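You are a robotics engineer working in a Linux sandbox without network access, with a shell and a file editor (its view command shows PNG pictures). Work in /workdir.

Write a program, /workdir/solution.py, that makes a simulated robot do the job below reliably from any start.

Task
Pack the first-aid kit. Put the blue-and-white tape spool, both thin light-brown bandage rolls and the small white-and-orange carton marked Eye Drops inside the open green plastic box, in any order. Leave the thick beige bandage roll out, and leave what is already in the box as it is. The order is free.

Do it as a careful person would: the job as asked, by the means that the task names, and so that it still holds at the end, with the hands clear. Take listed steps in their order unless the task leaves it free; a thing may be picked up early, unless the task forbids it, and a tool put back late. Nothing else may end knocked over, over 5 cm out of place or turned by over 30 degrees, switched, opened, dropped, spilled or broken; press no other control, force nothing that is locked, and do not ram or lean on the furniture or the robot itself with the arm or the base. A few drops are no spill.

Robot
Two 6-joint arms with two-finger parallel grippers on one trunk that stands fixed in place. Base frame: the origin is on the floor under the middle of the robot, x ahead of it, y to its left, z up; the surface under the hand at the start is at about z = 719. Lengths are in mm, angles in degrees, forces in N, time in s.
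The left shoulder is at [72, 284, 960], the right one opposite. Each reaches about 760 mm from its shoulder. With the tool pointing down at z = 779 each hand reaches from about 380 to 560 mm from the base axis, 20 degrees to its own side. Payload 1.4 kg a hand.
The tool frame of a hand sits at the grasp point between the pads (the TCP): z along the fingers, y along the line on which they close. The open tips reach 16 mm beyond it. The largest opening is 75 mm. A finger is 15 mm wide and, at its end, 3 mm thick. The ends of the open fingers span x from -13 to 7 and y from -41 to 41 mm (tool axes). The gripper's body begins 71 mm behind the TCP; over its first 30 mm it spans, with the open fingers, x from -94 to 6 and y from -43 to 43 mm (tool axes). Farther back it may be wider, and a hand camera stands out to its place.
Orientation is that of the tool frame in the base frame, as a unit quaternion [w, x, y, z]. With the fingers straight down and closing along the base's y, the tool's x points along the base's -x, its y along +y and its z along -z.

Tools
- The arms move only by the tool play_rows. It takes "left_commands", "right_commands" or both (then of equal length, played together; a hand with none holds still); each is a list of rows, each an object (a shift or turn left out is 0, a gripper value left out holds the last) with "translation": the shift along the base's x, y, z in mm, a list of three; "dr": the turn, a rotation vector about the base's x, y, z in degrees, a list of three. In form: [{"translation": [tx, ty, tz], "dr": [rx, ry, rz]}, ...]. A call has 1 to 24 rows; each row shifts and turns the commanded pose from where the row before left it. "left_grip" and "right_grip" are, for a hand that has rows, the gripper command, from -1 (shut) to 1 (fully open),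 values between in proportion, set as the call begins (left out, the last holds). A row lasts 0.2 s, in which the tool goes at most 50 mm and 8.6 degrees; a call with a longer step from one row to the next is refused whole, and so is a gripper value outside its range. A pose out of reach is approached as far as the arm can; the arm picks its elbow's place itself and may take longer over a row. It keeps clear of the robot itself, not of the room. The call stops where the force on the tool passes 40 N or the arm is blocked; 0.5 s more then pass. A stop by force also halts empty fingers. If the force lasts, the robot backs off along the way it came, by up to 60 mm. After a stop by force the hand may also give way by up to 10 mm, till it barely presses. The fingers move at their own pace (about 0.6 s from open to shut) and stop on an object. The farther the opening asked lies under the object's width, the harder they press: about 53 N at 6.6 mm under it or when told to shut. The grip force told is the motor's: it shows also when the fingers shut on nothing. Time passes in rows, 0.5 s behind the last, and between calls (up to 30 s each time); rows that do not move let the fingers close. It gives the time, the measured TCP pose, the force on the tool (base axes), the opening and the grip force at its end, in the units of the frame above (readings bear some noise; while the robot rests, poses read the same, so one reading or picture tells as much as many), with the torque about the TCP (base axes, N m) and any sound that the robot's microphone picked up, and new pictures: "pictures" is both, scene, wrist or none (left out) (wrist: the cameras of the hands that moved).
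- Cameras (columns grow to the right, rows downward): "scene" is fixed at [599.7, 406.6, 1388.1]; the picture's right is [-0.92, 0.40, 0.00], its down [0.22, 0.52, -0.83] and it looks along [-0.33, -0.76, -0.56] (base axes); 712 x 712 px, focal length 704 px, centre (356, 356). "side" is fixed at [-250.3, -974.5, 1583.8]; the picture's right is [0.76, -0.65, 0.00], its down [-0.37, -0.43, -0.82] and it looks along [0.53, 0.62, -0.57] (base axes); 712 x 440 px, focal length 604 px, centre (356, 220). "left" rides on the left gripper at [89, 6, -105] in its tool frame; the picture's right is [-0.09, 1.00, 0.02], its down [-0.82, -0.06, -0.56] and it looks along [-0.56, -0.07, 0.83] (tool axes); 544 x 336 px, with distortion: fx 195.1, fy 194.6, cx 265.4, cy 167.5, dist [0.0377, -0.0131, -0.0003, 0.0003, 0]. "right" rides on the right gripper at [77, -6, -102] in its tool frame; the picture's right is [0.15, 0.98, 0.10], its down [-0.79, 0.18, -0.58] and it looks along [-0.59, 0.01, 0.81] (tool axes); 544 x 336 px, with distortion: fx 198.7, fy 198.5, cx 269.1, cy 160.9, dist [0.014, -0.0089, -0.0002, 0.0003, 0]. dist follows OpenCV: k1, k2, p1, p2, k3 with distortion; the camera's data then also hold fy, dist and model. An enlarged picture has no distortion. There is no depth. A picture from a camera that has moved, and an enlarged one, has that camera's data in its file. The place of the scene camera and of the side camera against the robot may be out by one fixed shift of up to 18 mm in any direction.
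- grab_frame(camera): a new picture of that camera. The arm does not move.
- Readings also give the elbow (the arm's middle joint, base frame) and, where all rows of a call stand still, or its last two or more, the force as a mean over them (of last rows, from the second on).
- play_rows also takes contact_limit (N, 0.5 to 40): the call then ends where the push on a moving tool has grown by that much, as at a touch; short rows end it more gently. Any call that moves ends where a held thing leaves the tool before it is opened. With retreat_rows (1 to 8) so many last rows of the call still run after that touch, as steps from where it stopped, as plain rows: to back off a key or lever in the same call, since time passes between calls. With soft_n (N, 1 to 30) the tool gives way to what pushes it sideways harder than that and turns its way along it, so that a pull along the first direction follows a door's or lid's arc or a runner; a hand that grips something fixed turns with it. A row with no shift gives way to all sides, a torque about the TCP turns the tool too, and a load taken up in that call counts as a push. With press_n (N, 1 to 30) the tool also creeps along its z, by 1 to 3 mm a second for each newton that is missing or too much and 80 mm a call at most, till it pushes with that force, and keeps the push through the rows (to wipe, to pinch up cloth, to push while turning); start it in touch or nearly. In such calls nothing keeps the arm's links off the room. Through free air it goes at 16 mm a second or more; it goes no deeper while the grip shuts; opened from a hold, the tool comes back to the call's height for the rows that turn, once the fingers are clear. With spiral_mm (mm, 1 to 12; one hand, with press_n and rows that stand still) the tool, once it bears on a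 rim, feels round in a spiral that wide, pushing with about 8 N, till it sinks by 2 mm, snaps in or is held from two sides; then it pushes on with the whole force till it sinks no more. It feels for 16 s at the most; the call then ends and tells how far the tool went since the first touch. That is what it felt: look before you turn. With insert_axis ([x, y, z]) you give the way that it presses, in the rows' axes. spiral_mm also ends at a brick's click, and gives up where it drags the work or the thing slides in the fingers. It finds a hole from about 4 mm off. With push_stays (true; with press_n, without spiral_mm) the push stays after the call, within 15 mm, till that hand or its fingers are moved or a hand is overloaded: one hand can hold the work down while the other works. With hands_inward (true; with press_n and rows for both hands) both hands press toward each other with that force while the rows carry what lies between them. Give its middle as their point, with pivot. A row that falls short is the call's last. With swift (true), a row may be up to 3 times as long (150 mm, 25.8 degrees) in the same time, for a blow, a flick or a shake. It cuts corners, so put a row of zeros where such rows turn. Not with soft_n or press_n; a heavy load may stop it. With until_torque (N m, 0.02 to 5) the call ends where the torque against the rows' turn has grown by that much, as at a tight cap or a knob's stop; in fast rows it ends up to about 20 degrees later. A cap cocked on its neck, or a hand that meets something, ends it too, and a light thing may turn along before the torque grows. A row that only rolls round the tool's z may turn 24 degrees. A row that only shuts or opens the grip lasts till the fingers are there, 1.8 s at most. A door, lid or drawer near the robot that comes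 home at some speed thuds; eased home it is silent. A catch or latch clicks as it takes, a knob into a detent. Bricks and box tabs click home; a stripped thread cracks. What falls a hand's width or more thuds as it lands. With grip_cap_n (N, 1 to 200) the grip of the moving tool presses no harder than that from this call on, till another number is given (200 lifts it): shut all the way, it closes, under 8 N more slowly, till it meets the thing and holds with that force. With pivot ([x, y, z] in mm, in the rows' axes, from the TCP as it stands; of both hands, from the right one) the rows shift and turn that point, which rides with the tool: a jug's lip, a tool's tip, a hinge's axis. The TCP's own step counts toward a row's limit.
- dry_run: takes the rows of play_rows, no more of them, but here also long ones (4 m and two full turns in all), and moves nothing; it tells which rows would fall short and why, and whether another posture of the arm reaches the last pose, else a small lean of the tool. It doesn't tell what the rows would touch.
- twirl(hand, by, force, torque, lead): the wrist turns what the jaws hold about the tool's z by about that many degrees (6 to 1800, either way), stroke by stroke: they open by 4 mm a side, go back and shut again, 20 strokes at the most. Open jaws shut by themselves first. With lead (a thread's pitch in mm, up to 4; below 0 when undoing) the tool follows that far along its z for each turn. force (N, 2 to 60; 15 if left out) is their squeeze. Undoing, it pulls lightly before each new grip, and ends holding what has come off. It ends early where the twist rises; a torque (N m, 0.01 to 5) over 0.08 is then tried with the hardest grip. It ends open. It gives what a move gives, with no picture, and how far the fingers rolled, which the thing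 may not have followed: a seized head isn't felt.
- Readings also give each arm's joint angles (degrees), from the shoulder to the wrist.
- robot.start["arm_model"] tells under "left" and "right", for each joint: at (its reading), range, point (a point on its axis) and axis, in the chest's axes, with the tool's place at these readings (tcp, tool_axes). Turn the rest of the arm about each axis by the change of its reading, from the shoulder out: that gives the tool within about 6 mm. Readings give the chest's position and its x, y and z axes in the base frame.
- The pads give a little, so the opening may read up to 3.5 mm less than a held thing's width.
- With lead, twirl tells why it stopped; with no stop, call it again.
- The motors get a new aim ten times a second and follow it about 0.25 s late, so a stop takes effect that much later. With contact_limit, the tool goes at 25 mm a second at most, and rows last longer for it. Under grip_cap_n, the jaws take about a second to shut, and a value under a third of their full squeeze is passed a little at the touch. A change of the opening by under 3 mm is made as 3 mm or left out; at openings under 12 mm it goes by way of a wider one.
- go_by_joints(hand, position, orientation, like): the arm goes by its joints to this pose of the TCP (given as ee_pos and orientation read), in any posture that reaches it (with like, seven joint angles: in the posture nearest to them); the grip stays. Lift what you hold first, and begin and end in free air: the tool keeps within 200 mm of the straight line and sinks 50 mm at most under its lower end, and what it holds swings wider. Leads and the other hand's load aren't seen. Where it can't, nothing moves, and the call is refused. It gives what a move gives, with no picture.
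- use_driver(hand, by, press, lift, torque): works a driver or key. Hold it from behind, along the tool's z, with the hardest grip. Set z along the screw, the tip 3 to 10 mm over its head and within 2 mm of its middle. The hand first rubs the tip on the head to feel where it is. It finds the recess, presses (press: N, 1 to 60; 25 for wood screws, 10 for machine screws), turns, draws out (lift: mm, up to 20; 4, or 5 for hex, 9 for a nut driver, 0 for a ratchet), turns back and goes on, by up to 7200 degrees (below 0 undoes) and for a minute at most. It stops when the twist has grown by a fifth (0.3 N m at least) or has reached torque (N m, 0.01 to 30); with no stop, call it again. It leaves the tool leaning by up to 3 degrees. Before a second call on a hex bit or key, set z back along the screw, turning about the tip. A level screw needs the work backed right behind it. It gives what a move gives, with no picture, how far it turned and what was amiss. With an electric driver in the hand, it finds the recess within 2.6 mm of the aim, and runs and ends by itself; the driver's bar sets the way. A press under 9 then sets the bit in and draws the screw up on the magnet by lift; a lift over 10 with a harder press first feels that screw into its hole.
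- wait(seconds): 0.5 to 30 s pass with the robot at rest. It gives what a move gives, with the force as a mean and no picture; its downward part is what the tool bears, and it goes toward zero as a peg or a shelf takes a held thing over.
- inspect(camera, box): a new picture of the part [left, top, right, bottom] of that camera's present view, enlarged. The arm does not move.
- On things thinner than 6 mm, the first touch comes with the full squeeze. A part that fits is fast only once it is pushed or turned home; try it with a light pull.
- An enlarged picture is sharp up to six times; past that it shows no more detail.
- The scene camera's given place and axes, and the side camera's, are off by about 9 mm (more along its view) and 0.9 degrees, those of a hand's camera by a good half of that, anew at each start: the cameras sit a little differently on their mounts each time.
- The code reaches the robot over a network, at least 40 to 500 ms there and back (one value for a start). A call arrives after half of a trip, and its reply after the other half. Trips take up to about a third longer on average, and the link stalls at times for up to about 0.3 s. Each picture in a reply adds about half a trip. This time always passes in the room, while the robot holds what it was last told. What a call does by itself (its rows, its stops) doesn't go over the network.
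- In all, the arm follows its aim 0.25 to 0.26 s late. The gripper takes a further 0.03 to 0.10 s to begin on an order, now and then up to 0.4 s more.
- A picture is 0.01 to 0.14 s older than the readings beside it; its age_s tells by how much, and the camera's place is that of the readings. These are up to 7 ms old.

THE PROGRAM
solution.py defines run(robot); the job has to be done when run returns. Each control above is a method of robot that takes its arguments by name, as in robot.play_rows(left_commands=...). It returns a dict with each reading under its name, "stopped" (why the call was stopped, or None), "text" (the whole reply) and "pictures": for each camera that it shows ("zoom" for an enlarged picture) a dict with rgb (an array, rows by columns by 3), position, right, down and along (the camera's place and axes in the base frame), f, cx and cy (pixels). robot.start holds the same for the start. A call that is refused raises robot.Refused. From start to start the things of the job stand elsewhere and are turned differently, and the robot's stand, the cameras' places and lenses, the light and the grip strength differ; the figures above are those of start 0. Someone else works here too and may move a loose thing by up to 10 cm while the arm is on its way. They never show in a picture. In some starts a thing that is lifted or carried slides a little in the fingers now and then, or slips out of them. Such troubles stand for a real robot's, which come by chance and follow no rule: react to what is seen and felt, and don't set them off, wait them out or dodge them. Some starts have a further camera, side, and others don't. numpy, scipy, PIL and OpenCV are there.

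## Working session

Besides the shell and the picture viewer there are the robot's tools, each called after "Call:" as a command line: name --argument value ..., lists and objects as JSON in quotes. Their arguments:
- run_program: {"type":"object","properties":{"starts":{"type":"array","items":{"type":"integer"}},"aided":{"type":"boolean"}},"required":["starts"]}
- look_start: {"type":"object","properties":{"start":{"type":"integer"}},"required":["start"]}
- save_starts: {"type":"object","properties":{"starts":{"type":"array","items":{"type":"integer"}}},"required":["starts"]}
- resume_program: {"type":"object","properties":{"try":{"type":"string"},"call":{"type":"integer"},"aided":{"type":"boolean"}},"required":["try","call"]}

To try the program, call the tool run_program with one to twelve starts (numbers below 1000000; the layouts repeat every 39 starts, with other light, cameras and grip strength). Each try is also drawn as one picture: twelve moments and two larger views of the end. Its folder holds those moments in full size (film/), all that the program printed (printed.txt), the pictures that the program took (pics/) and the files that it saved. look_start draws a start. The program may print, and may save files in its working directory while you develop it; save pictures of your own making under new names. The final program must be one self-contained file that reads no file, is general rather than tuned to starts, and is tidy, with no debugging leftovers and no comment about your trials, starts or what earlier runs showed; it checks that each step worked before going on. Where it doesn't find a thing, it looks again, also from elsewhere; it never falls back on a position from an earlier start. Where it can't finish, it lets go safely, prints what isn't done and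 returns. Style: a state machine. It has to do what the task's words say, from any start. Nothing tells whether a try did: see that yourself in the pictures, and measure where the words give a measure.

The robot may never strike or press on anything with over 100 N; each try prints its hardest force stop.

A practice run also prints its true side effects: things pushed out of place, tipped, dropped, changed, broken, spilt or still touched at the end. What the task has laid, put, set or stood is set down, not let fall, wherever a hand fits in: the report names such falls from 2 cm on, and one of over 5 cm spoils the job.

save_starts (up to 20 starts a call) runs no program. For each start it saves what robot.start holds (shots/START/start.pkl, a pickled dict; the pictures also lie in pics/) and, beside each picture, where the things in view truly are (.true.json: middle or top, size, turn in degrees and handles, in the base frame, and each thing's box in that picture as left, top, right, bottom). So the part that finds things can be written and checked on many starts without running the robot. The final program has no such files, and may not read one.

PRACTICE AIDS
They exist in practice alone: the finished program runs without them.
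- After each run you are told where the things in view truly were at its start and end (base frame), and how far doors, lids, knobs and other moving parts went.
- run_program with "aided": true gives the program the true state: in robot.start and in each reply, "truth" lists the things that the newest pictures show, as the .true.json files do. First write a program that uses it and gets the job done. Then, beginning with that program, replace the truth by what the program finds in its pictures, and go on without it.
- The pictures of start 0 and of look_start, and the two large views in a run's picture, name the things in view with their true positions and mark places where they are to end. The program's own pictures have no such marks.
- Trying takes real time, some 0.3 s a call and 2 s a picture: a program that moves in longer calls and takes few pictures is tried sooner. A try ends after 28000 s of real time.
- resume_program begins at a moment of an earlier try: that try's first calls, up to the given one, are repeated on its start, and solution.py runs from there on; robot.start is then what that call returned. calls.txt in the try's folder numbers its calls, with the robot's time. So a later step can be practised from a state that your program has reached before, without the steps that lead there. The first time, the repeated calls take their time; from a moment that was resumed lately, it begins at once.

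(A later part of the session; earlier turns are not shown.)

```bash
cd /workdir; wc src/*; cat src/a_geometry.py src/b_vision.py
```

```text
  127   503  4107 src/a_geometry.py
  111   703  6120 src/b_vision.py
  241  1582 12200 src/c_things.py
  239  1487 12155 src/d_arm.py
  320  2337 18422 src/e_plan.py
  430  2282 21015 src/f_job.py
   56   426  3964 src/z_debug.py
 1524  9320 77983 total
"""Pack the tape spool, the two thin bandage rolls and the eye-drop carton into the green first-aid box.

The fixed cameras tell roughly where the box and the things are. The hand camera measures each thing against the
fingers before it is gripped, and maps what lies in the box so that each thing is set down on a level, free spot.
Lengths are in mm, angles in degrees, forces in N.
"""
from collections import Counter
from dataclasses import dataclass, replace
from enum import Enum, auto
from functools import cached_property

import cv2
import numpy as np
from scipy import ndimage
from scipy.spatial.transform import Rotation

UP = np.array([0.0, 0.0, 1.0])


# ---------------------------------------------------------------- geometry

def from_rotvec(vector):
    return Rotation.from_rotvec(vector, degrees=True).as_matrix()


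def to_rotvec(matrix):
    return Rotation.from_matrix(matrix).as_rotvec(degrees=True)


def turn(axes, *angles):
    """Rotation matrices for successive turns about the moving axes; the angles may be arrays."""
    matrix = np.eye(3)
    for axis, angle in zip(axes, angles):
        matrix = matrix @ from_rotvec(np.multiply.outer(angle, np.eye(3)["XYZ".index(axis)]))
    return matrix


def length(vector):
    return np.linalg.norm(vector, axis=-1)


def heading(vector):
    return np.degrees(np.arctan2(vector[..., 1], vector[..., 0]))


def ramp(value, zero, one):
    return np.clip((value - zero) / (one - zero), 0, 1)


def span(half, step):
    """Evenly spaced values from -half to half, with zero among them."""
    return np.arange(-(half // step), half // step + 1) * float(step)


def lattice(*axes):
    """All combinations of the given values, as an array with one vector at each place."""
    return np.stack(np.meshgrid(*axes, indexing="ij"), -1).astype(float)


def combinations(*axes):
    return lattice(*axes).reshape(-1, len(axes))


def patch(half_x, half_y, step):
    """A level, centred grid of points."""
    return lattice(span(half_x, step), span(half_y, step), [0])[:, :, 0]


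def rounded_rectangle(half_x, half_y, radius, z):
    """Points on the edge of a level rectangle with round corners."""
    angle = np.linspace(0, np.pi / 2, 7)
    corner = np.c_[half_x + radius * (np.cos(angle) - 1), half_y + radius * (np.sin(angle) - 1), np.full(7, z)]
    return np.concatenate([corner * [i, j, 1] for i in (1, -1) for j in (1, -1)])


def cylinder(radius, low, high):
    return np.concatenate([rounded_rectangle(radius, radius, radius, z) for z in (low, high)])


def block_distance(points, half):
    """Signed distance from a centred block (or rectangle) with these half sizes."""
    over = np.abs(points) - half
    return length(np.maximum(over, 0)) + np.minimum(over.max(-1), 0)


@dataclass
class Pose:
    """A place p and axes R, or a whole array of them."""
    p: np.ndarray
    R: np.ndarray

    def __matmul__(self, other):
        return Pose(self.p + (self.R @ other.p[..., None])[..., 0], self.R @ other.R)

    def __getitem__(self, index):
        return Pose(self.p[index], self.R[index])

    def inverse(self):
        back = np.swapaxes(self.R, -1, -2)
        return Pose(-(back @ self.p[..., None])[..., 0], back)

    def carry(self, points):
        """Points given in this frame, expressed in the outer frame."""
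        return points @ np.swapaxes(self.R, -1, -2) + (self.p[:, None] if self.p.ndim > 1 else self.p)

    def local(self, points):
        return (points - self.p) @ self.R

    def shifted(self, shift):
        return Pose(self.p + shift, self.R)

    def angle_to(self, other):
        return np.degrees(np.arccos(np.clip(((self.R * other.R).sum((-1, -2)) - 1) / 2, -1, 1)))

    def near(self, other, distance, angle):
        return length(self.p - other.p) < distance and self.angle_to(other) < angle

    def level(self):
        return Pose(self.p, turn("Z", heading(self.R[:, 0])))


def mean_pose(poses):
    axes = Rotation.from_matrix([pose.R for pose in poses]).mean().as_matrix()
    return Pose(np.mean([pose.p for pose in poses], 0), axes)


ORIGIN = Pose(np.zeros(3), np.eye(3))
# ---------------------------------------------------------------- pictures

class View:
    """An undistorted picture, its camera, and its colours as logarithmic ratios that shading leaves alone."""

    def __init__(self, picture):
        self.camera = Pose(np.array(picture["position"], float),
                           np.array([picture["right"], picture["down"], picture["along"]], float).T)
        self.f = picture["f"]
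        self.centre = np.array([picture["cx"], picture["cy"]]) - 0.5
        self.rgb = picture["rgb"]
        if "dist" in picture:
            ideal = np.array([[self.f, 0, picture["cx"]], [0, self.f, picture["cy"]], [0, 0, 1]])
            lens = ideal.copy()
            lens[1, 1] = picture["fy"]
            maps = cv2.initUndistortRectifyMap(lens, np.array(picture["dist"]), None, ideal,
                                               self.rgb.shape[1::-1], cv2.CV_32FC1)
            self.rgb = cv2.remap(self.rgb, *maps, cv2.INTER_LINEAR, borderMode=cv2.BORDER_REPLICATE)
        log = np.log(cv2.GaussianBlur(self.rgb.astype(np.float32), (0, 0), 0.8) + 6)
        self.colour = np.dstack([log[..., 0] - log[..., 1], log[..., 1] - log[..., 2], log.mean(-1)])
        self.colour -= np.median(self.colour[::4, ::4], (0, 1))
        self.red, self.yellow, self.light = np.moveaxis(self.colour, -1, 0)
        self.free = np.ones(self.light.shape, np.float32)

    def balance(self, points):
        """Reckon the colours from the commonest one at these points; tell whether enough of them show for it."""
        colours = self.sample(cv2.blur(self.colour, (5, 5)), points)[self.shows(points)]
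        if len(colours) > 30:
            alike = length((colours[:, None] - colours) * [1, 1, 0.05]) < 0.03
            self.colour -= np.median(colours[alike[alike.sum(1).argmax()]], 0)
        return len(colours) > 30

    def depth(self, points):
        return (points - self.camera.p) @ self.camera.R[:, 2]

    def project(self, points):
        local = self.camera.local(points)
        return self.f * local[..., :2] / np.maximum(local[..., 2:], 1) + self.centre

    def sample(self, image, points):
        """The image's values where a two-dimensional array of points appears."""
        pixels = self.project(points).astype(np.float32)
        return cv2.remap(image, pixels[..., 0], pixels[..., 1], cv2.INTER_LINEAR)

    def shows(self, points):
        return self.sample(self.free, points) > 0.99

    def silhouette(self, points):
        """The pixels that the convex body round these points covers."""
        mask = np.zeros(self.free.shape, np.uint8)
        pixels = self.project(points[self.depth(points) > 10])
        if len(pixels) > 2:
            cv2.fillConvexPoly(mask, cv2.convexHull(pixels.round().astype(np.int32)), 1)
        return mask > 0

    def hide(self, points):
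        self.free[self.silhouette(points)] = 0

    def across(self, points, tangents):
        """Unit vectors across both the line of sight and an edge that runs through the points."""
        normals = np.cross(tangents, points - self.camera.p)
        return normals / length(normals)[:, None]

    def outline(self, body, count=60):
        """Evenly spread points on the outline of a convex body, and their outward normals."""
        order = cv2.convexHull(self.project(body).astype(np.float32), returnPoints=False)[:, 0]
        corners = body[np.r_[order, order[0]]]
        sides = np.diff(corners, axis=0)
        rays = corners[1:] - self.camera.p
        run = np.r_[0, np.cumsum(length(np.cross(sides, rays)) / length(rays) + 1e-9)]
        at = (np.arange(count) + 0.5) * run[-1] / count
        side = np.searchsorted(run, at) - 1
        points = corners[side] + sides[side] * ((at - run[side]) / np.diff(run)[side])[:, None]
        return points, self.across(points, sides[side])


def find_edges(view, image, points, normals, reach):
    """How far out from each point the image (any of its channels) drops most, by how much, and if the spot shows."""
    half, width = 15, 5
    steps = span(half + width, 1) * reach / half
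    lines = points[:, None] + normals[:, None] * steps[:, None]
    side = np.arange(1, width + 1)
    drop = ndimage.correlate1d(np.atleast_3d(view.sample(image, lines)), np.r_[side, 0, -side[::-1]] / side.sum(), 1)
    shown = ndimage.minimum_filter1d(view.shows(lines), 2 * width + 1, axis=1)[:, width:-width]
    drop, steps = drop.max(-1)[:, width:-width] * shown, steps[width:-width]
    best = (np.tanh(drop / 2) * (1 - 0.4 * (steps / reach) ** 2))[:, 1:-1].argmax(1) + 1
    before, peak, after = (drop[np.arange(len(best)), best + k] for k in (-1, 0, 1))
    between = np.clip(0.5 * (before - after) / np.minimum(before - 2 * peak + after, -1e-6), -1, 1)
    return steps[best] + between * reach / half, peak, shown[:, half]


def fit(view, image, outline, pose, slack, reaches, prior=None, least_shown=0.7):
    """Move a pose until outline(pose) lies on the image's edges; also tell the share of it that then does.

    slack tells how far the three coordinates and three angles may stray from the prior, in the prior's axes.
    """
    prior = prior or pose
    stiffness = np.diag(np.array(slack, float) ** -2)
    for reach in reaches:
        points, normals = outline(pose)
        offset, strength, shown = find_edges(view, image, points, normals, reach)
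        found = shown & (strength > 0.3)
        slope = np.c_[normals @ prior.R, np.radians(np.cross(points - pose.p, normals)) @ prior.R]
        strayed = np.r_[prior.local(pose.p), to_rotvec(prior.R.T @ pose.R)]
        step = np.zeros(6)
        for scale in (0.5, 0.25, 0.17, 0.12, 0.12):
            weighted = slope.T * (found / (1 + ((offset - slope @ step) / max(reach * scale, 0.5)) ** 2))
            step = np.linalg.solve(weighted @ slope + stiffness, weighted @ offset - stiffness @ strayed)
        pose = Pose(pose.p + prior.R @ step[:3], from_rotvec(prior.R @ step[3:]) @ pose.R)
    close = np.abs(offset - slope @ step) < 0.8 + 0.7 * view.depth(points) / view.f
    return pose, (found & close).sum() / max(shown.sum(), least_shown * len(shown))
```

```bash
cd /workdir; cat src/c_things.py src/d_arm.py
```

```text
# ---------------------------------------------------------------- the things and their looks

def brown(view):
    """How much each pixel is of this colour, from 0 to 1, in a view balanced on the table; likewise below."""
    return (ramp(view.yellow, 0.005, 0.08) * ramp(view.yellow, 0.4, 0.3)
            * ramp(np.abs(view.red - 0.04), 0.13, 0.07) * ramp(view.light, -1.8, -1.3))


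def white(view):
    return (ramp(view.yellow, 0, -0.05) * ramp(view.yellow, -0.3, -0.2)
            * ramp(np.abs(view.red + 0.02), 0.12, 0.06) * ramp(view.light, -1.2, -0.8))


def orange(view):
    return ramp(view.red, 0.06, 0.22) * ramp(view.yellow, -0.1, 0.03) * ramp(view.light, -1.2, -0.7)


def navy(view):
    return ramp(view.yellow, -0.3, -0.6) * ramp(view.red / np.minimum(view.yellow, -0.3), 0.9, 0.7)


def green(view):
    return ramp(view.yellow - view.red, 0.08, 0.9) * ramp(view.red, 0, -0.1) * ramp(view.yellow, -0.6, -0.3)


def printed_card(view):
    """Channels that drop from white card and its orange print to the table: redness, blueness and brightness."""
    ink = (orange(view) * ramp(view.red, 0.15, 0.45))[..., None]
    card = np.minimum(view.colour[..., 1:] * np.float32([-14, 3]), 2)
    return np.dstack([5 * view.red, card + ink * (2 - card)])


def shaded_brown(view):
    """Channels that drop from brown cloth to the table by its colour, and by its light and shade."""
    return np.dstack([1.3 * brown(view), 2 * view.light, -2 * view.light])


@dataclass(eq=False)
class Stance:
    """One way in which a thing can lie, in level axes through its middle."""
    size: np.ndarray
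    marked: np.ndarray      # the convex part whose outline stands out in pictures
    period: int             # the turn on the table after which it looks the same
    axis: str = ""          # the axis that it is round about, if any

    @cached_property
    def turned(self):
        """The same stance of a block, in axes that are turned by a quarter."""
        other = Stance(self.size[[1, 0, 2]], self.marked[:, [1, 0, 2]], self.period)
        other.turned = self
        return other

    def body(self):
        half = self.size / 2
        if self.axis == "z":
            return cylinder(half[0], -half[2], half[2])
        if self.axis == "x":
            return cylinder(half[2], -half[0], half[0])[:, ::-1]
        return CUBE * half


@dataclass(eq=False)
class Kind:
    name: str
    count: int
    squeeze: float
    colours: dict           # colour -> the least share of the marked part that has it
    contrast: object        # view -> image that drops at the outline
    stances: tuple
    detail: object = None   # like contrast; less choosy, but more exact from close by

    def coloured(self, view):
        return [(colour(view), share) for colour, share in self.colours.items()]


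@dataclass(eq=False)
class Thing:
    kind: Kind
    stance: Stance
    pose: Pose
    score: float = 0.0

    def ways(self):
        """The thing, described once for each direction (its y) in which it can be gripped."""
        if self.stance.axis:
            return [self]
        return [self, Thing(self.kind, self.stance.turned, Pose(self.pose.p, self.pose.R @ turn("Z", 90)), self.score)]


CUBE = combinations([-1, 1], [-1, 1], [-1, 1])
FLANGE = cylinder(19.7, 11.5, 13)
ROLL = Kind("bandage roll", 2, 12, {brown: 0.7}, lambda view: 1.3 * brown(view),
            (Stance(np.array([79, 28, 28.0]), cylinder(14, -39.5, 39.5)[:, ::-1], 180, "x"),), shaded_brown)
CARTON = Kind("eye-drop carton", 1, 7, {white: 0.4, orange: 0.06}, printed_card,
              (Stance(np.array([56, 31, 30.0]), CUBE * [27.8, 15.2, 15], 180),
               Stance(np.array([31, 30, 56.0]), CUBE * [15.2, 15, 27.8], 90)))
SPOOL = Kind("tape spool", 1, 12, {navy: 0.5}, lambda view: 1.3 * navy(view),
             (Stance(np.array([39, 39, 26.0]), FLANGE, 1, "z"),
              Stance(np.array([26, 39, 39.0]), FLANGE[:, ::-1], 360, "x")))
KINDS = (CARTON, ROLL, SPOOL)

BOX_HALF = np.array([72.5, 118.5])
BOX_HEIGHT = 74.0
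BOX_CORNER = 32.0
LIP = np.r_[rounded_rectangle(*BOX_HALF - 0.5, BOX_CORNER, BOX_HEIGHT),
            rounded_rectangle(*BOX_HALF, BOX_CORNER, BOX_HEIGHT - 5)]
WAIST = rounded_rectangle(*BOX_HALF - 7, BOX_CORNER - 7, 50)

LIKELY, SURE = 0.33, 0.55           # scores from which a find is worth a closer look, and from which it is trusted
BOX_LIKELY, BOX_SURE = 0.4, 0.8     # the same for the share of the box's lip that fits a picture
FIXED_SLACK = (30, 30, 1, 1, 1, 10)     # how far a fit of the box may stray from its guess, with a fixed camera
HAND_SLACK = (30, 30, 10, 4, 4, 10)     # and with the hand camera


def beyond_wall(points):
    """How far points (box axes) lie outside the box's tapering wall; below zero inside it."""
    return (block_distance(points[..., :2], BOX_HALF - BOX_CORNER) - BOX_CORNER
            + np.interp(points[..., 2], [0, BOX_HEIGHT], [11, 5]))


def coloured_spots(view, colours, centre, radius, size):
    """The places round the centre, at its height, where patches of this size have all the colours; best first."""
    plane = patch(radius, radius, 3) + centre
    flats = [view.sample(image * view.free, plane) / share for image, share in colours]
    amount = np.prod([np.tanh(ndimage.gaussian_filter(flat, size / 12, mode="constant")) for flat in flats], 0)
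    peaks = (amount == ndimage.maximum_filter(amount, size // 3)) & (amount > 0.15)
    return plane[peaks][np.argsort(-amount[peaks])]


def best_match(view, image, marked, yaws, spot, reach):
    """The pose near the spot at which the image drops all along the marked part's outline, and how well it does."""
    shifts = patch(reach, reach, 4).reshape(-1, 1, 3)
    best, pose = -np.inf, None
    for yaw in np.arange(*yaws, np.degrees(7 / length(marked[:, :2]).max())):
        trial = Pose(spot, turn("Z", yaw))
        facing, sight = trial.R @ marked.mean(0), view.camera.p - spot
        if length(facing) > 1 and facing @ sight < 0.3 * length(facing) * length(sight):
            continue
        points, normals = view.outline(trial.carry(marked), 32)
        inner, outer = points - 3 * normals + shifts, points + 3 * normals + shifts
        drop = np.atleast_3d(view.sample(image, inner) - view.sample(image, outer)).max(-1)
        score = np.where(view.shows(inner) & view.shows(outer), np.clip(drop, -0.5, 1), 0.3).mean(1)
        if score.max() > best:
            best, pose = score.max(), trial.shifted(shifts[score.argmax(), 0])
    return pose, best


def colour_match(view, colours, body, least_shown=0.5):
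    """From 0 to 1: the body is filled with these colours, and they don't simply go on all round it."""
    inside = view.silhouette(body) & (view.free > 0)
    points, normals = view.outline(body)
    ring = points + normals * np.array([4, 6, 8])[:, None, None]
    shown = view.shows(ring)
    if not inside.any() or shown.mean() < least_shown:
        return 0.0
    within = np.array([image[inside].mean() for image, _ in colours])
    around = np.array([view.sample(image, ring)[shown].mean() for image, _ in colours])
    shares = np.minimum(within / [share for _, share in colours], 1)
    return shares.prod() * min(within.sum() / 0.65, 1) * (1 - 0.5 * ramp((around / (within + 1e-3)).min(), 0.3, 0.7))


def enclosure(view, image, body):
    """From 0 to 1: how well the image drops along the body's outline on the whole, and along its weakest quarter."""
    points, normals = view.outline(body)
    inner, outer = (points + normals * np.array(steps)[:, None, None] for steps in ([-3, -5], [3, 5]))
    drop = np.atleast_3d(view.sample(image, inner) - view.sample(image, outer)).max(-1).mean(0)
    drop = np.where(view.shows(np.r_[inner, outer]).all(0), ramp(drop, 0.1, 0.7), 0.6)
    return drop.mean(), ndimage.uniform_filter1d(drop, len(drop) // 4, mode="wrap").min()


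def find_things(view, kind, centre, radius, height_slack):
    """All that looks like this kind within the radius of a point on the table, the best first."""
    image, colours = kind.contrast(view), kind.coloured(view)
    soft = cv2.GaussianBlur(image, (0, 0), 0.8)
    things = []
    for spot in [centre, *coloured_spots(view, colours, centre + 20 * UP, radius, 50)[:6 + radius // 12]]:
        for stance in kind.stances:
            spot = np.r_[spot[:2], centre[2] + stance.size[2] / 2]
            reach = max(24, 0.46 * stance.size[0])
            pose, match = best_match(view, soft, stance.marked, (0, stance.period), spot, reach)
            if match < 0.3:
                continue
            pose, support = fit(view, image, lambda at: view.outline(at.carry(stance.marked)), pose,
                                [20, 20, height_slack, 1, 1, 15], (7, 5, 4, 4))
            marked = pose.carry(stance.marked)
            score = np.mean([match, support, *enclosure(view, soft, marked)]) * colour_match(view, colours, marked)
            things.append(Thing(kind, stance, pose, score if stance is kind.stances[0] else 0.85 * score))
            things[-1].dbg = (match, support, *enclosure(view, soft, marked), colour_match(view, colours, pose.carry(stance.marked)))  #DBG
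    things.sort(key=lambda thing: -thing.score)
    return [thing for k, thing in enumerate(things) if all(length(thing.pose.p - o.pose.p) > 24 for o in things[:k])]


def refine(view, thing):
    """The thing's pose, fitted to a close picture in which it must show nearly where expected, and how well it fits."""
    kind, marked = thing.kind, thing.stance.marked
    image, colours = (kind.detail or kind.contrast)(view), kind.coloured(view)
    fits = [fit(view, image, lambda at: view.outline(at.carry(marked)), thing.pose.shifted(shift),
                [4, 4, 3, 1, 1, 2], (7, 5, 3, 3)) for shift in patch(12, 12, 12).reshape(-1, 3)]
    fits = [(pose, support * colour_match(view, colours, pose.carry(marked), 0.25)) for pose, support in fits]
    return max(fits, key=lambda found: found[1] - length(found[0].p - thing.pose.p) / 50)


def fit_box(view, box, slack, reaches=(36, 24, 14, 8, 4, 4), **options):
    return fit(view, 5 * green(view), lambda at: view.outline(at.carry(LIP), 160), box, slack, reaches, **options)


def refit_box(view, box):
    """The box's pose in a close picture that may show only a part of it, and how well that part fits."""
    fits = [fit_box(view, box.shifted(shift), [12, 12, 5, 1.5, 1.5, 1.5], (14, 8, 4, 4), prior=box, least_shown=0.3)
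            for shift in patch(16, 16, 16).reshape(-1, 3)]
    return max(fits, key=lambda found: found[1])


def find_box(view, centre, radius, slack, guesses=()):
    """The box's pose (on the table under its middle, y along it and away from the robot) and how well it fits."""
    image = green(view)
    spots = coloured_spots(view, [(image, 0.5)], centre + BOX_HEIGHT / 2 * UP, radius, 180)[:2]
    matches = [best_match(view, 4 * image, LIP, (yaw, yaw + 30), np.r_[spot[:2], centre[2]], 130)[0]
               for spot in spots for yaw in range(0, 180, 30)]
    best, box = 0.0, None
    for guess in [*guesses, *matches]:
        pose, support = fit_box(view, guess, slack)
        wall = view.outline(pose.carry(WAIST))[0][None]     # the flat lid has the same outline, but no wall under it
        shown = view.shows(wall)
        if support > best and (view.sample(image, wall)[shown] > 0.1).sum() > 0.4 * shown.sum():
            best, box = support, pose if pose.R[:2, 1] @ pose.p[:2] > 0 else Pose(pose.p, pose.R @ turn("Z", 180))
    return box, best


def balance_on_table(view, box):
    """Ready a view for finding loose things: hide the box, and reckon the colours from the table near it."""
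    view.hide(box.carry(LIP))
    if not view.balance(box.carry(patch(170, 150, 12) + [0, -BOX_HALF[1] - 200, 0])):
        view.balance(box.carry(np.concatenate([patch(80, 170, 12) + [x, 0, 0] for x in (-290, 290)])))
    return view


def loose_things(view, box, kind, centre, radius, height_slack):
    """All that may well be a thing of this kind on the table outside the box."""
    finds = find_things(view, kind, np.r_[centre[:2], box.p[2]], radius, height_slack)
    return [thing for thing in finds if thing.score > LIKELY and beyond_wall(box.local(thing.pose.p)) > 5]
# ---------------------------------------------------------------- the arms

FULL_OPENING = 75.0
PAD = np.array([-2.0, 0, 7])                # the middle between the gripping pads, in tool axes
TIP = np.array([0.0, 0, 16])
WRIST = np.array([-44.0, 0, -166.4])
UPPER_ARM, FOREARM, WRIST_LINK, SHOULDER_OFFSET = 264.0, 252.3, 74.0, 20.0
LONGEST_STRETCH = UPPER_ARM + FOREARM - 1.5
SWING, PITCH, YAW, TWIST, STRETCH, SLOPE = range(6)
FINGER_FRONT = 7.0
FINGER = np.array([[16, -6, 3], [-12, -30, 7], [-36, -56, 16], [-53, -97, 24], [-85, -97, 24.0]])  # z, back, thickness


def finger_outline(opening):
    """Points along the fingers' edges as the hand camera sees them, and the edges' directions, in tool axes."""
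    corners = np.array([[7, 20.9, -48], [7, 6.5, -14], [7, 1, 15], [7, 0.2, 16], [-6, 0.8, 16], [-7, 0, 15],
                        [-28.4, 0.5, -12], [-47.5, 1.5, -36]]) + [0, opening / 2, 0]
    edges = np.array([(start + (end - start) * (k + 0.5) / count, end - start)
                      for start, end, count in zip(corners, corners[1:], (10, 10, 0, 2, 0, 10, 6))
                      for k in range(count)])
    return np.r_[edges[:, 0], edges[:, 0] * [1, -1, 1]], np.r_[-edges[:, 1], edges[:, 1] * [1, -1, 1]]


def hand_pieces(opening, margin=1.5):
    """Convex pieces, in tool axes, that cover what the hand camera sees of the hand."""
    pieces = [combinations([-100, 10], [-48, 48], [-50, -90])]
    for side in (1, -1):
        for sections in zip(FINGER, FINGER[1:]):
            pieces.append(np.concatenate([
                combinations([back - margin, FINGER_FRONT + margin],
                             side * (opening / 2 + np.array([-margin, thickness + margin])), [z + margin])
                for z, back, thickness in sections]))
    return pieces


class Arm:
    """One arm with its gripper and camera. Poses are the tool's true ones, as far as the cameras have shown them."""

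    def __init__(self, robot, side):
        self.robot, self.side = robot, side
        self.outward = 1 if side == "left" else -1
        self.base = np.array([60.0, 300 * self.outward, 960])
        self.lean = np.zeros(3)             # how the tool is turned against its reading, in the arm's plane's axes
        self.take(robot.start)
        self.aim = self.home = self.read
        self.slack = 0.0                    # how far the tool trails its aim when it sinks freely
        self.shut = False                   # whether the fingers are told to squeeze
        view = View(robot.start["pictures"][side])
        self.mount = self.read.inverse() @ view.camera
        self.eye = self.calibrate(view)
        self.sight = self.mounted(view, ORIGIN)
        self.sight.free = ndimage.minimum_filter(view.free, 15, mode="constant")

    # ---- sensing

    def take(self, reply):
        self.read = Pose(np.array(reply[self.side + "_ee_pos"], float),
                         Rotation.from_quat(np.roll(reply[self.side + "_orientation"], -1)).as_matrix())
        self.opening = reply[self.side + "_opening"]

    def leaned(self, pose, sign):
        return Pose(pose.p, from_rotvec(turn("Z", heading(pose.p - self.base)) @ (sign * self.lean)) @ pose.R)

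    @property
    def pose(self):
        return self.leaned(self.read, 1)

    @property
    def trail(self):
        return self.read.p[2] - self.aim.p[2]

    def calibrate(self, view):
        """The camera's true pose in tool axes, measured on the fingers that it sees."""
        points, tangents = finger_outline(self.opening)
        view.camera = self.mount
        normals = view.across(points, tangents)
        tool, support = fit(view, -4 * view.light, lambda at: (at.carry(points), normals), ORIGIN,
                            [8, 8, 8, 0.01, 0.01, 0.01], (14, 8, 4, 2, 2))
        return tool.inverse() @ self.mount if support > 0.5 else self.mount

    def align(self, seen, read, axes):
        """Correct the lean so that a thing seen from this read pose has its known axes; tell its pose then."""
        relative = self.leaned(read, 1).inverse() @ seen
        self.lean += turn("Z", -heading(read.p - self.base)) @ to_rotvec(axes @ seen.R.T)
        return (self.leaned(read, 1) @ relative).level()

    def mounted(self, view, tool):
        view.camera = tool @ self.eye
        for piece in hand_pieces(self.opening):
            view.hide(tool.carry(piece))
        return view

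    def look(self):
        view = View(self.robot.grab_frame(camera=self.side)["pictures"][self.side])
        self.read = view.camera @ self.mount.inverse()
        self.read.R = Rotation.from_matrix(self.read.R).as_matrix()
        return self.mounted(view, self.pose)

    # ---- shape and reach

    def spheres(self, opening):
        """Middles (tool axes) and radii of spheres that stand for the fingers, the hand and its camera."""
        rows = []
        for z in np.linspace(FINGER[0, 0], FINGER[-1, 0], 12):
            back, thickness = (np.interp(-z, -FINGER[:, 0], FINGER[:, k]) for k in (1, 2))
            wide = max(opening / 2 + thickness, 43 if z < -60 else 0)
            rows += [(x, y, z, 0) for x in np.linspace(back, FINGER_FRONT, 2 + int(-back / 35)) for y in (-wide, wide)]
        camera = self.eye.carry(np.array([0, 0, -14.0]))
        rows += [(FINGER_FRONT, y, z, 0) for y in (-22, 0, 22) for z in (-62, -85)]
        rows += [(*point, 7) for point in np.linspace([-16, 0, camera[2]], camera, 9)[:-1]]
        rows += [(WRIST[0], 0, z, 29) for z in (-100, -140, -180)] + [(*camera, 18)]
        return np.array(rows)[:, :3], np.array(rows)[:, 3]

    def posture(self, pose):
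        """The arm's swing, the tool's pitch, yaw and twist, and the stretch and slope from shoulder to wrist."""
        pose = self.leaned(pose, -1)
        wrist = pose.p + pose.R @ WRIST - self.base
        swing = heading(wrist)
        axes = turn("Z", -swing) @ pose.R
        pitch = np.arctan2(axes[..., 0, 2], axes[..., 2, 2]) % (2 * np.pi)
        yaw = -np.arcsin(np.clip(axes[..., 1, 2], -1, 1))
        twist = np.arctan2(axes[..., 1, 0], axes[..., 1, 1])
        out = length(wrist[..., :2]) - SHOULDER_OFFSET - WRIST_LINK * np.sin(pitch)
        rise = wrist[..., 2] - WRIST_LINK * np.cos(pitch)
        slope = np.degrees(np.arctan2(out, rise))
        return np.stack([swing, *np.degrees([pitch, yaw, twist]), np.hypot(out, rise), slope], -1)

    def pose_at(self, posture, lift=0.0):
        """The tool's pose in a posture, swung up round the shoulder by the lift."""
        rise = posture[STRETCH] * np.cos(np.radians(posture[SLOPE])) + lift
        out = SHOULDER_OFFSET + np.sqrt(max(posture[STRETCH] ** 2 - rise ** 2, 0))
        wrist = turn("Z", posture[SWING]) @ ([out, 0, rise] + WRIST_LINK * turn("Y", posture[PITCH])[:, 2])
        axes = turn("ZYXZ", *posture[:STRETCH])
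        return self.leaned(Pose(self.base + wrist - axes @ WRIST, axes), 1)

    def strain(self, pose):
        """A cost that grows toward the limits of the arm's reach and joints, and is infinite beyond them."""
        _, pitch, _, twist, stretch, slope = np.moveaxis(self.posture(pose), -1, 0)
        inner = np.arccos(np.clip((stretch ** 2 + FOREARM ** 2 - UPPER_ARM ** 2) / (2 * stretch * FOREARM), -1, 1))
        bend = pitch - slope - np.degrees(inner) - 13.8
        possible = (stretch < LONGEST_STRETCH) & (stretch > 130) & (np.abs(bend) < 85) & (np.abs(twist) < 112)
        cost = 12 * ramp(stretch, 490, LONGEST_STRETCH) ** 3 + 4 * ramp(np.abs(twist), 60, 112) ** 2
        return np.where(possible, cost, np.inf)

    def within_reach(self, pose, stretch):
        """The pose, drawn toward the shoulder as far as is needed to reach it with this stretch."""
        for _ in range(3):
            posture = self.posture(pose)
            excess = np.maximum(posture[..., STRETCH, None] - stretch, 0)
            pose = pose.shifted(-excess * turn("Z", posture[..., SWING])[..., 0])
        return pose

    # ---- moving

    def play(self, aims, **options):
        """Lead the arm's aim through these poses, one row for each; tell whether the tool has followed."""
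        for first in range(0, len(aims), 24):
            path = [self.aim, *aims[first:first + 24]]
            rows = [{"translation": (end.p - start.p).tolist(), "dr": to_rotvec(end.R @ start.R.T).tolist()}
                    for start, end in zip(path, path[1:])]
            try:
                reply = self.robot.play_rows(**{self.side + "_commands": rows}, **options)
            except self.robot.Refused:
                return False
            self.take(reply)
            failed = reply["stopped"] or not self.read.near(path[-1], 50, 9)
            self.aim = self.read if failed or "out of reach" in reply["text"] else path[-1]
            if failed:
                return False
        return True

    def move(self, goal, step=25.0):
        """Ease the arm from its posture into the goal's, with the tool's height changing evenly."""
        start = self.leaned(self.aim, 1)
        first, last = self.posture(start), self.posture(self.within_reach(goal, LONGEST_STRETCH + 1))
        count = int(max(length(goal.p - start.p) / step, np.abs(last - first)[:STRETCH].sum() / 5.3)) + 3
        aims = []
        for share in np.sin(np.linspace(0, np.pi / 2, count + 1)[1:]) ** 2:
            posture = first + share * (last - first)
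            sag = start.p[2] + share * (goal.p[2] - start.p[2]) - self.pose_at(posture).p[2]
            aims.append(self.leaned(self.pose_at(posture, sag), -1))
        return self.play(aims)

    def lack(self, goal):
        """What the posture lacks of the goal's, leaving out the slope, which only sets the height."""
        lack = self.posture(goal) - self.posture(self.pose)
        lack[STRETCH] -= np.clip(lack[STRETCH], -0.8, 0.8)
        lack[SLOPE] = 0
        return lack

    def steer(self, goal, drop, gain=0.8):
        """Make up for friction joint by joint, which keeps the joints from upsetting each other, and sink a little."""
        return self.move(self.pose_at(self.posture(self.leaned(self.aim, 1)) + gain * self.lack(goal), -drop), step=6)

    def trim(self, goal):
        """Line the tool up with the way that leads down to the goal."""
        for _ in range(4):
            if length(self.pose_at(self.posture(self.pose) + self.lack(goal)).p - self.read.p) < 3:
                break
            if not self.steer(goal, 0):
                return False
        return True

    def hover(self, goal, height):
        """Come down through free air to about this height over the goal."""
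        done = self.move(self.pose_at(self.posture(goal), height + 24), 12) and self.trim(goal) and self.steer(goal, 28)
        self.slack = self.trail
        return done

    def lower(self, goal, height, step):
        """Sink in steps to this height over the goal; tell whether the tool got there or something bore it first."""
        while self.read.p[2] > goal.p[2] + height + 1:
            before = self.read.p[2]
            asked = np.clip(0.8 * (before - goal.p[2] - height), 2, step)
            if not self.steer(goal, asked, 0.8 * ramp(self.trail - self.slack, 6, 3)):
                return False
            followed = (before - self.read.p[2]) / asked
            if self.trail > self.slack + step + 4 and followed < 0.4:
                return False
            if followed > 0.8:
                self.slack += 0.3 * (self.trail - self.slack)
        return True

    def lift(self, height):
        """Raise the aim by this much, along the way that the tool came down."""
        return self.move(self.pose_at(self.posture(self.leaned(self.aim, 1)), height), step=12)

    def ease_off(self):
        """Take the push off whatever bears the tool."""
        self.lift(max(self.trail - self.slack, 0))

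    def open(self, opening):
        if self.shut or abs(self.opening - opening) > 3:
            self.play([self.aim], **{self.side + "_grip": float(np.clip(2 * opening / FULL_OPENING - 1, -1, 1))})
        self.shut = False

    def close(self, squeeze):
        self.play([self.aim] * 6, grip_cap_n=squeeze, **{self.side + "_grip": -1.0})
        self.shut = True
```

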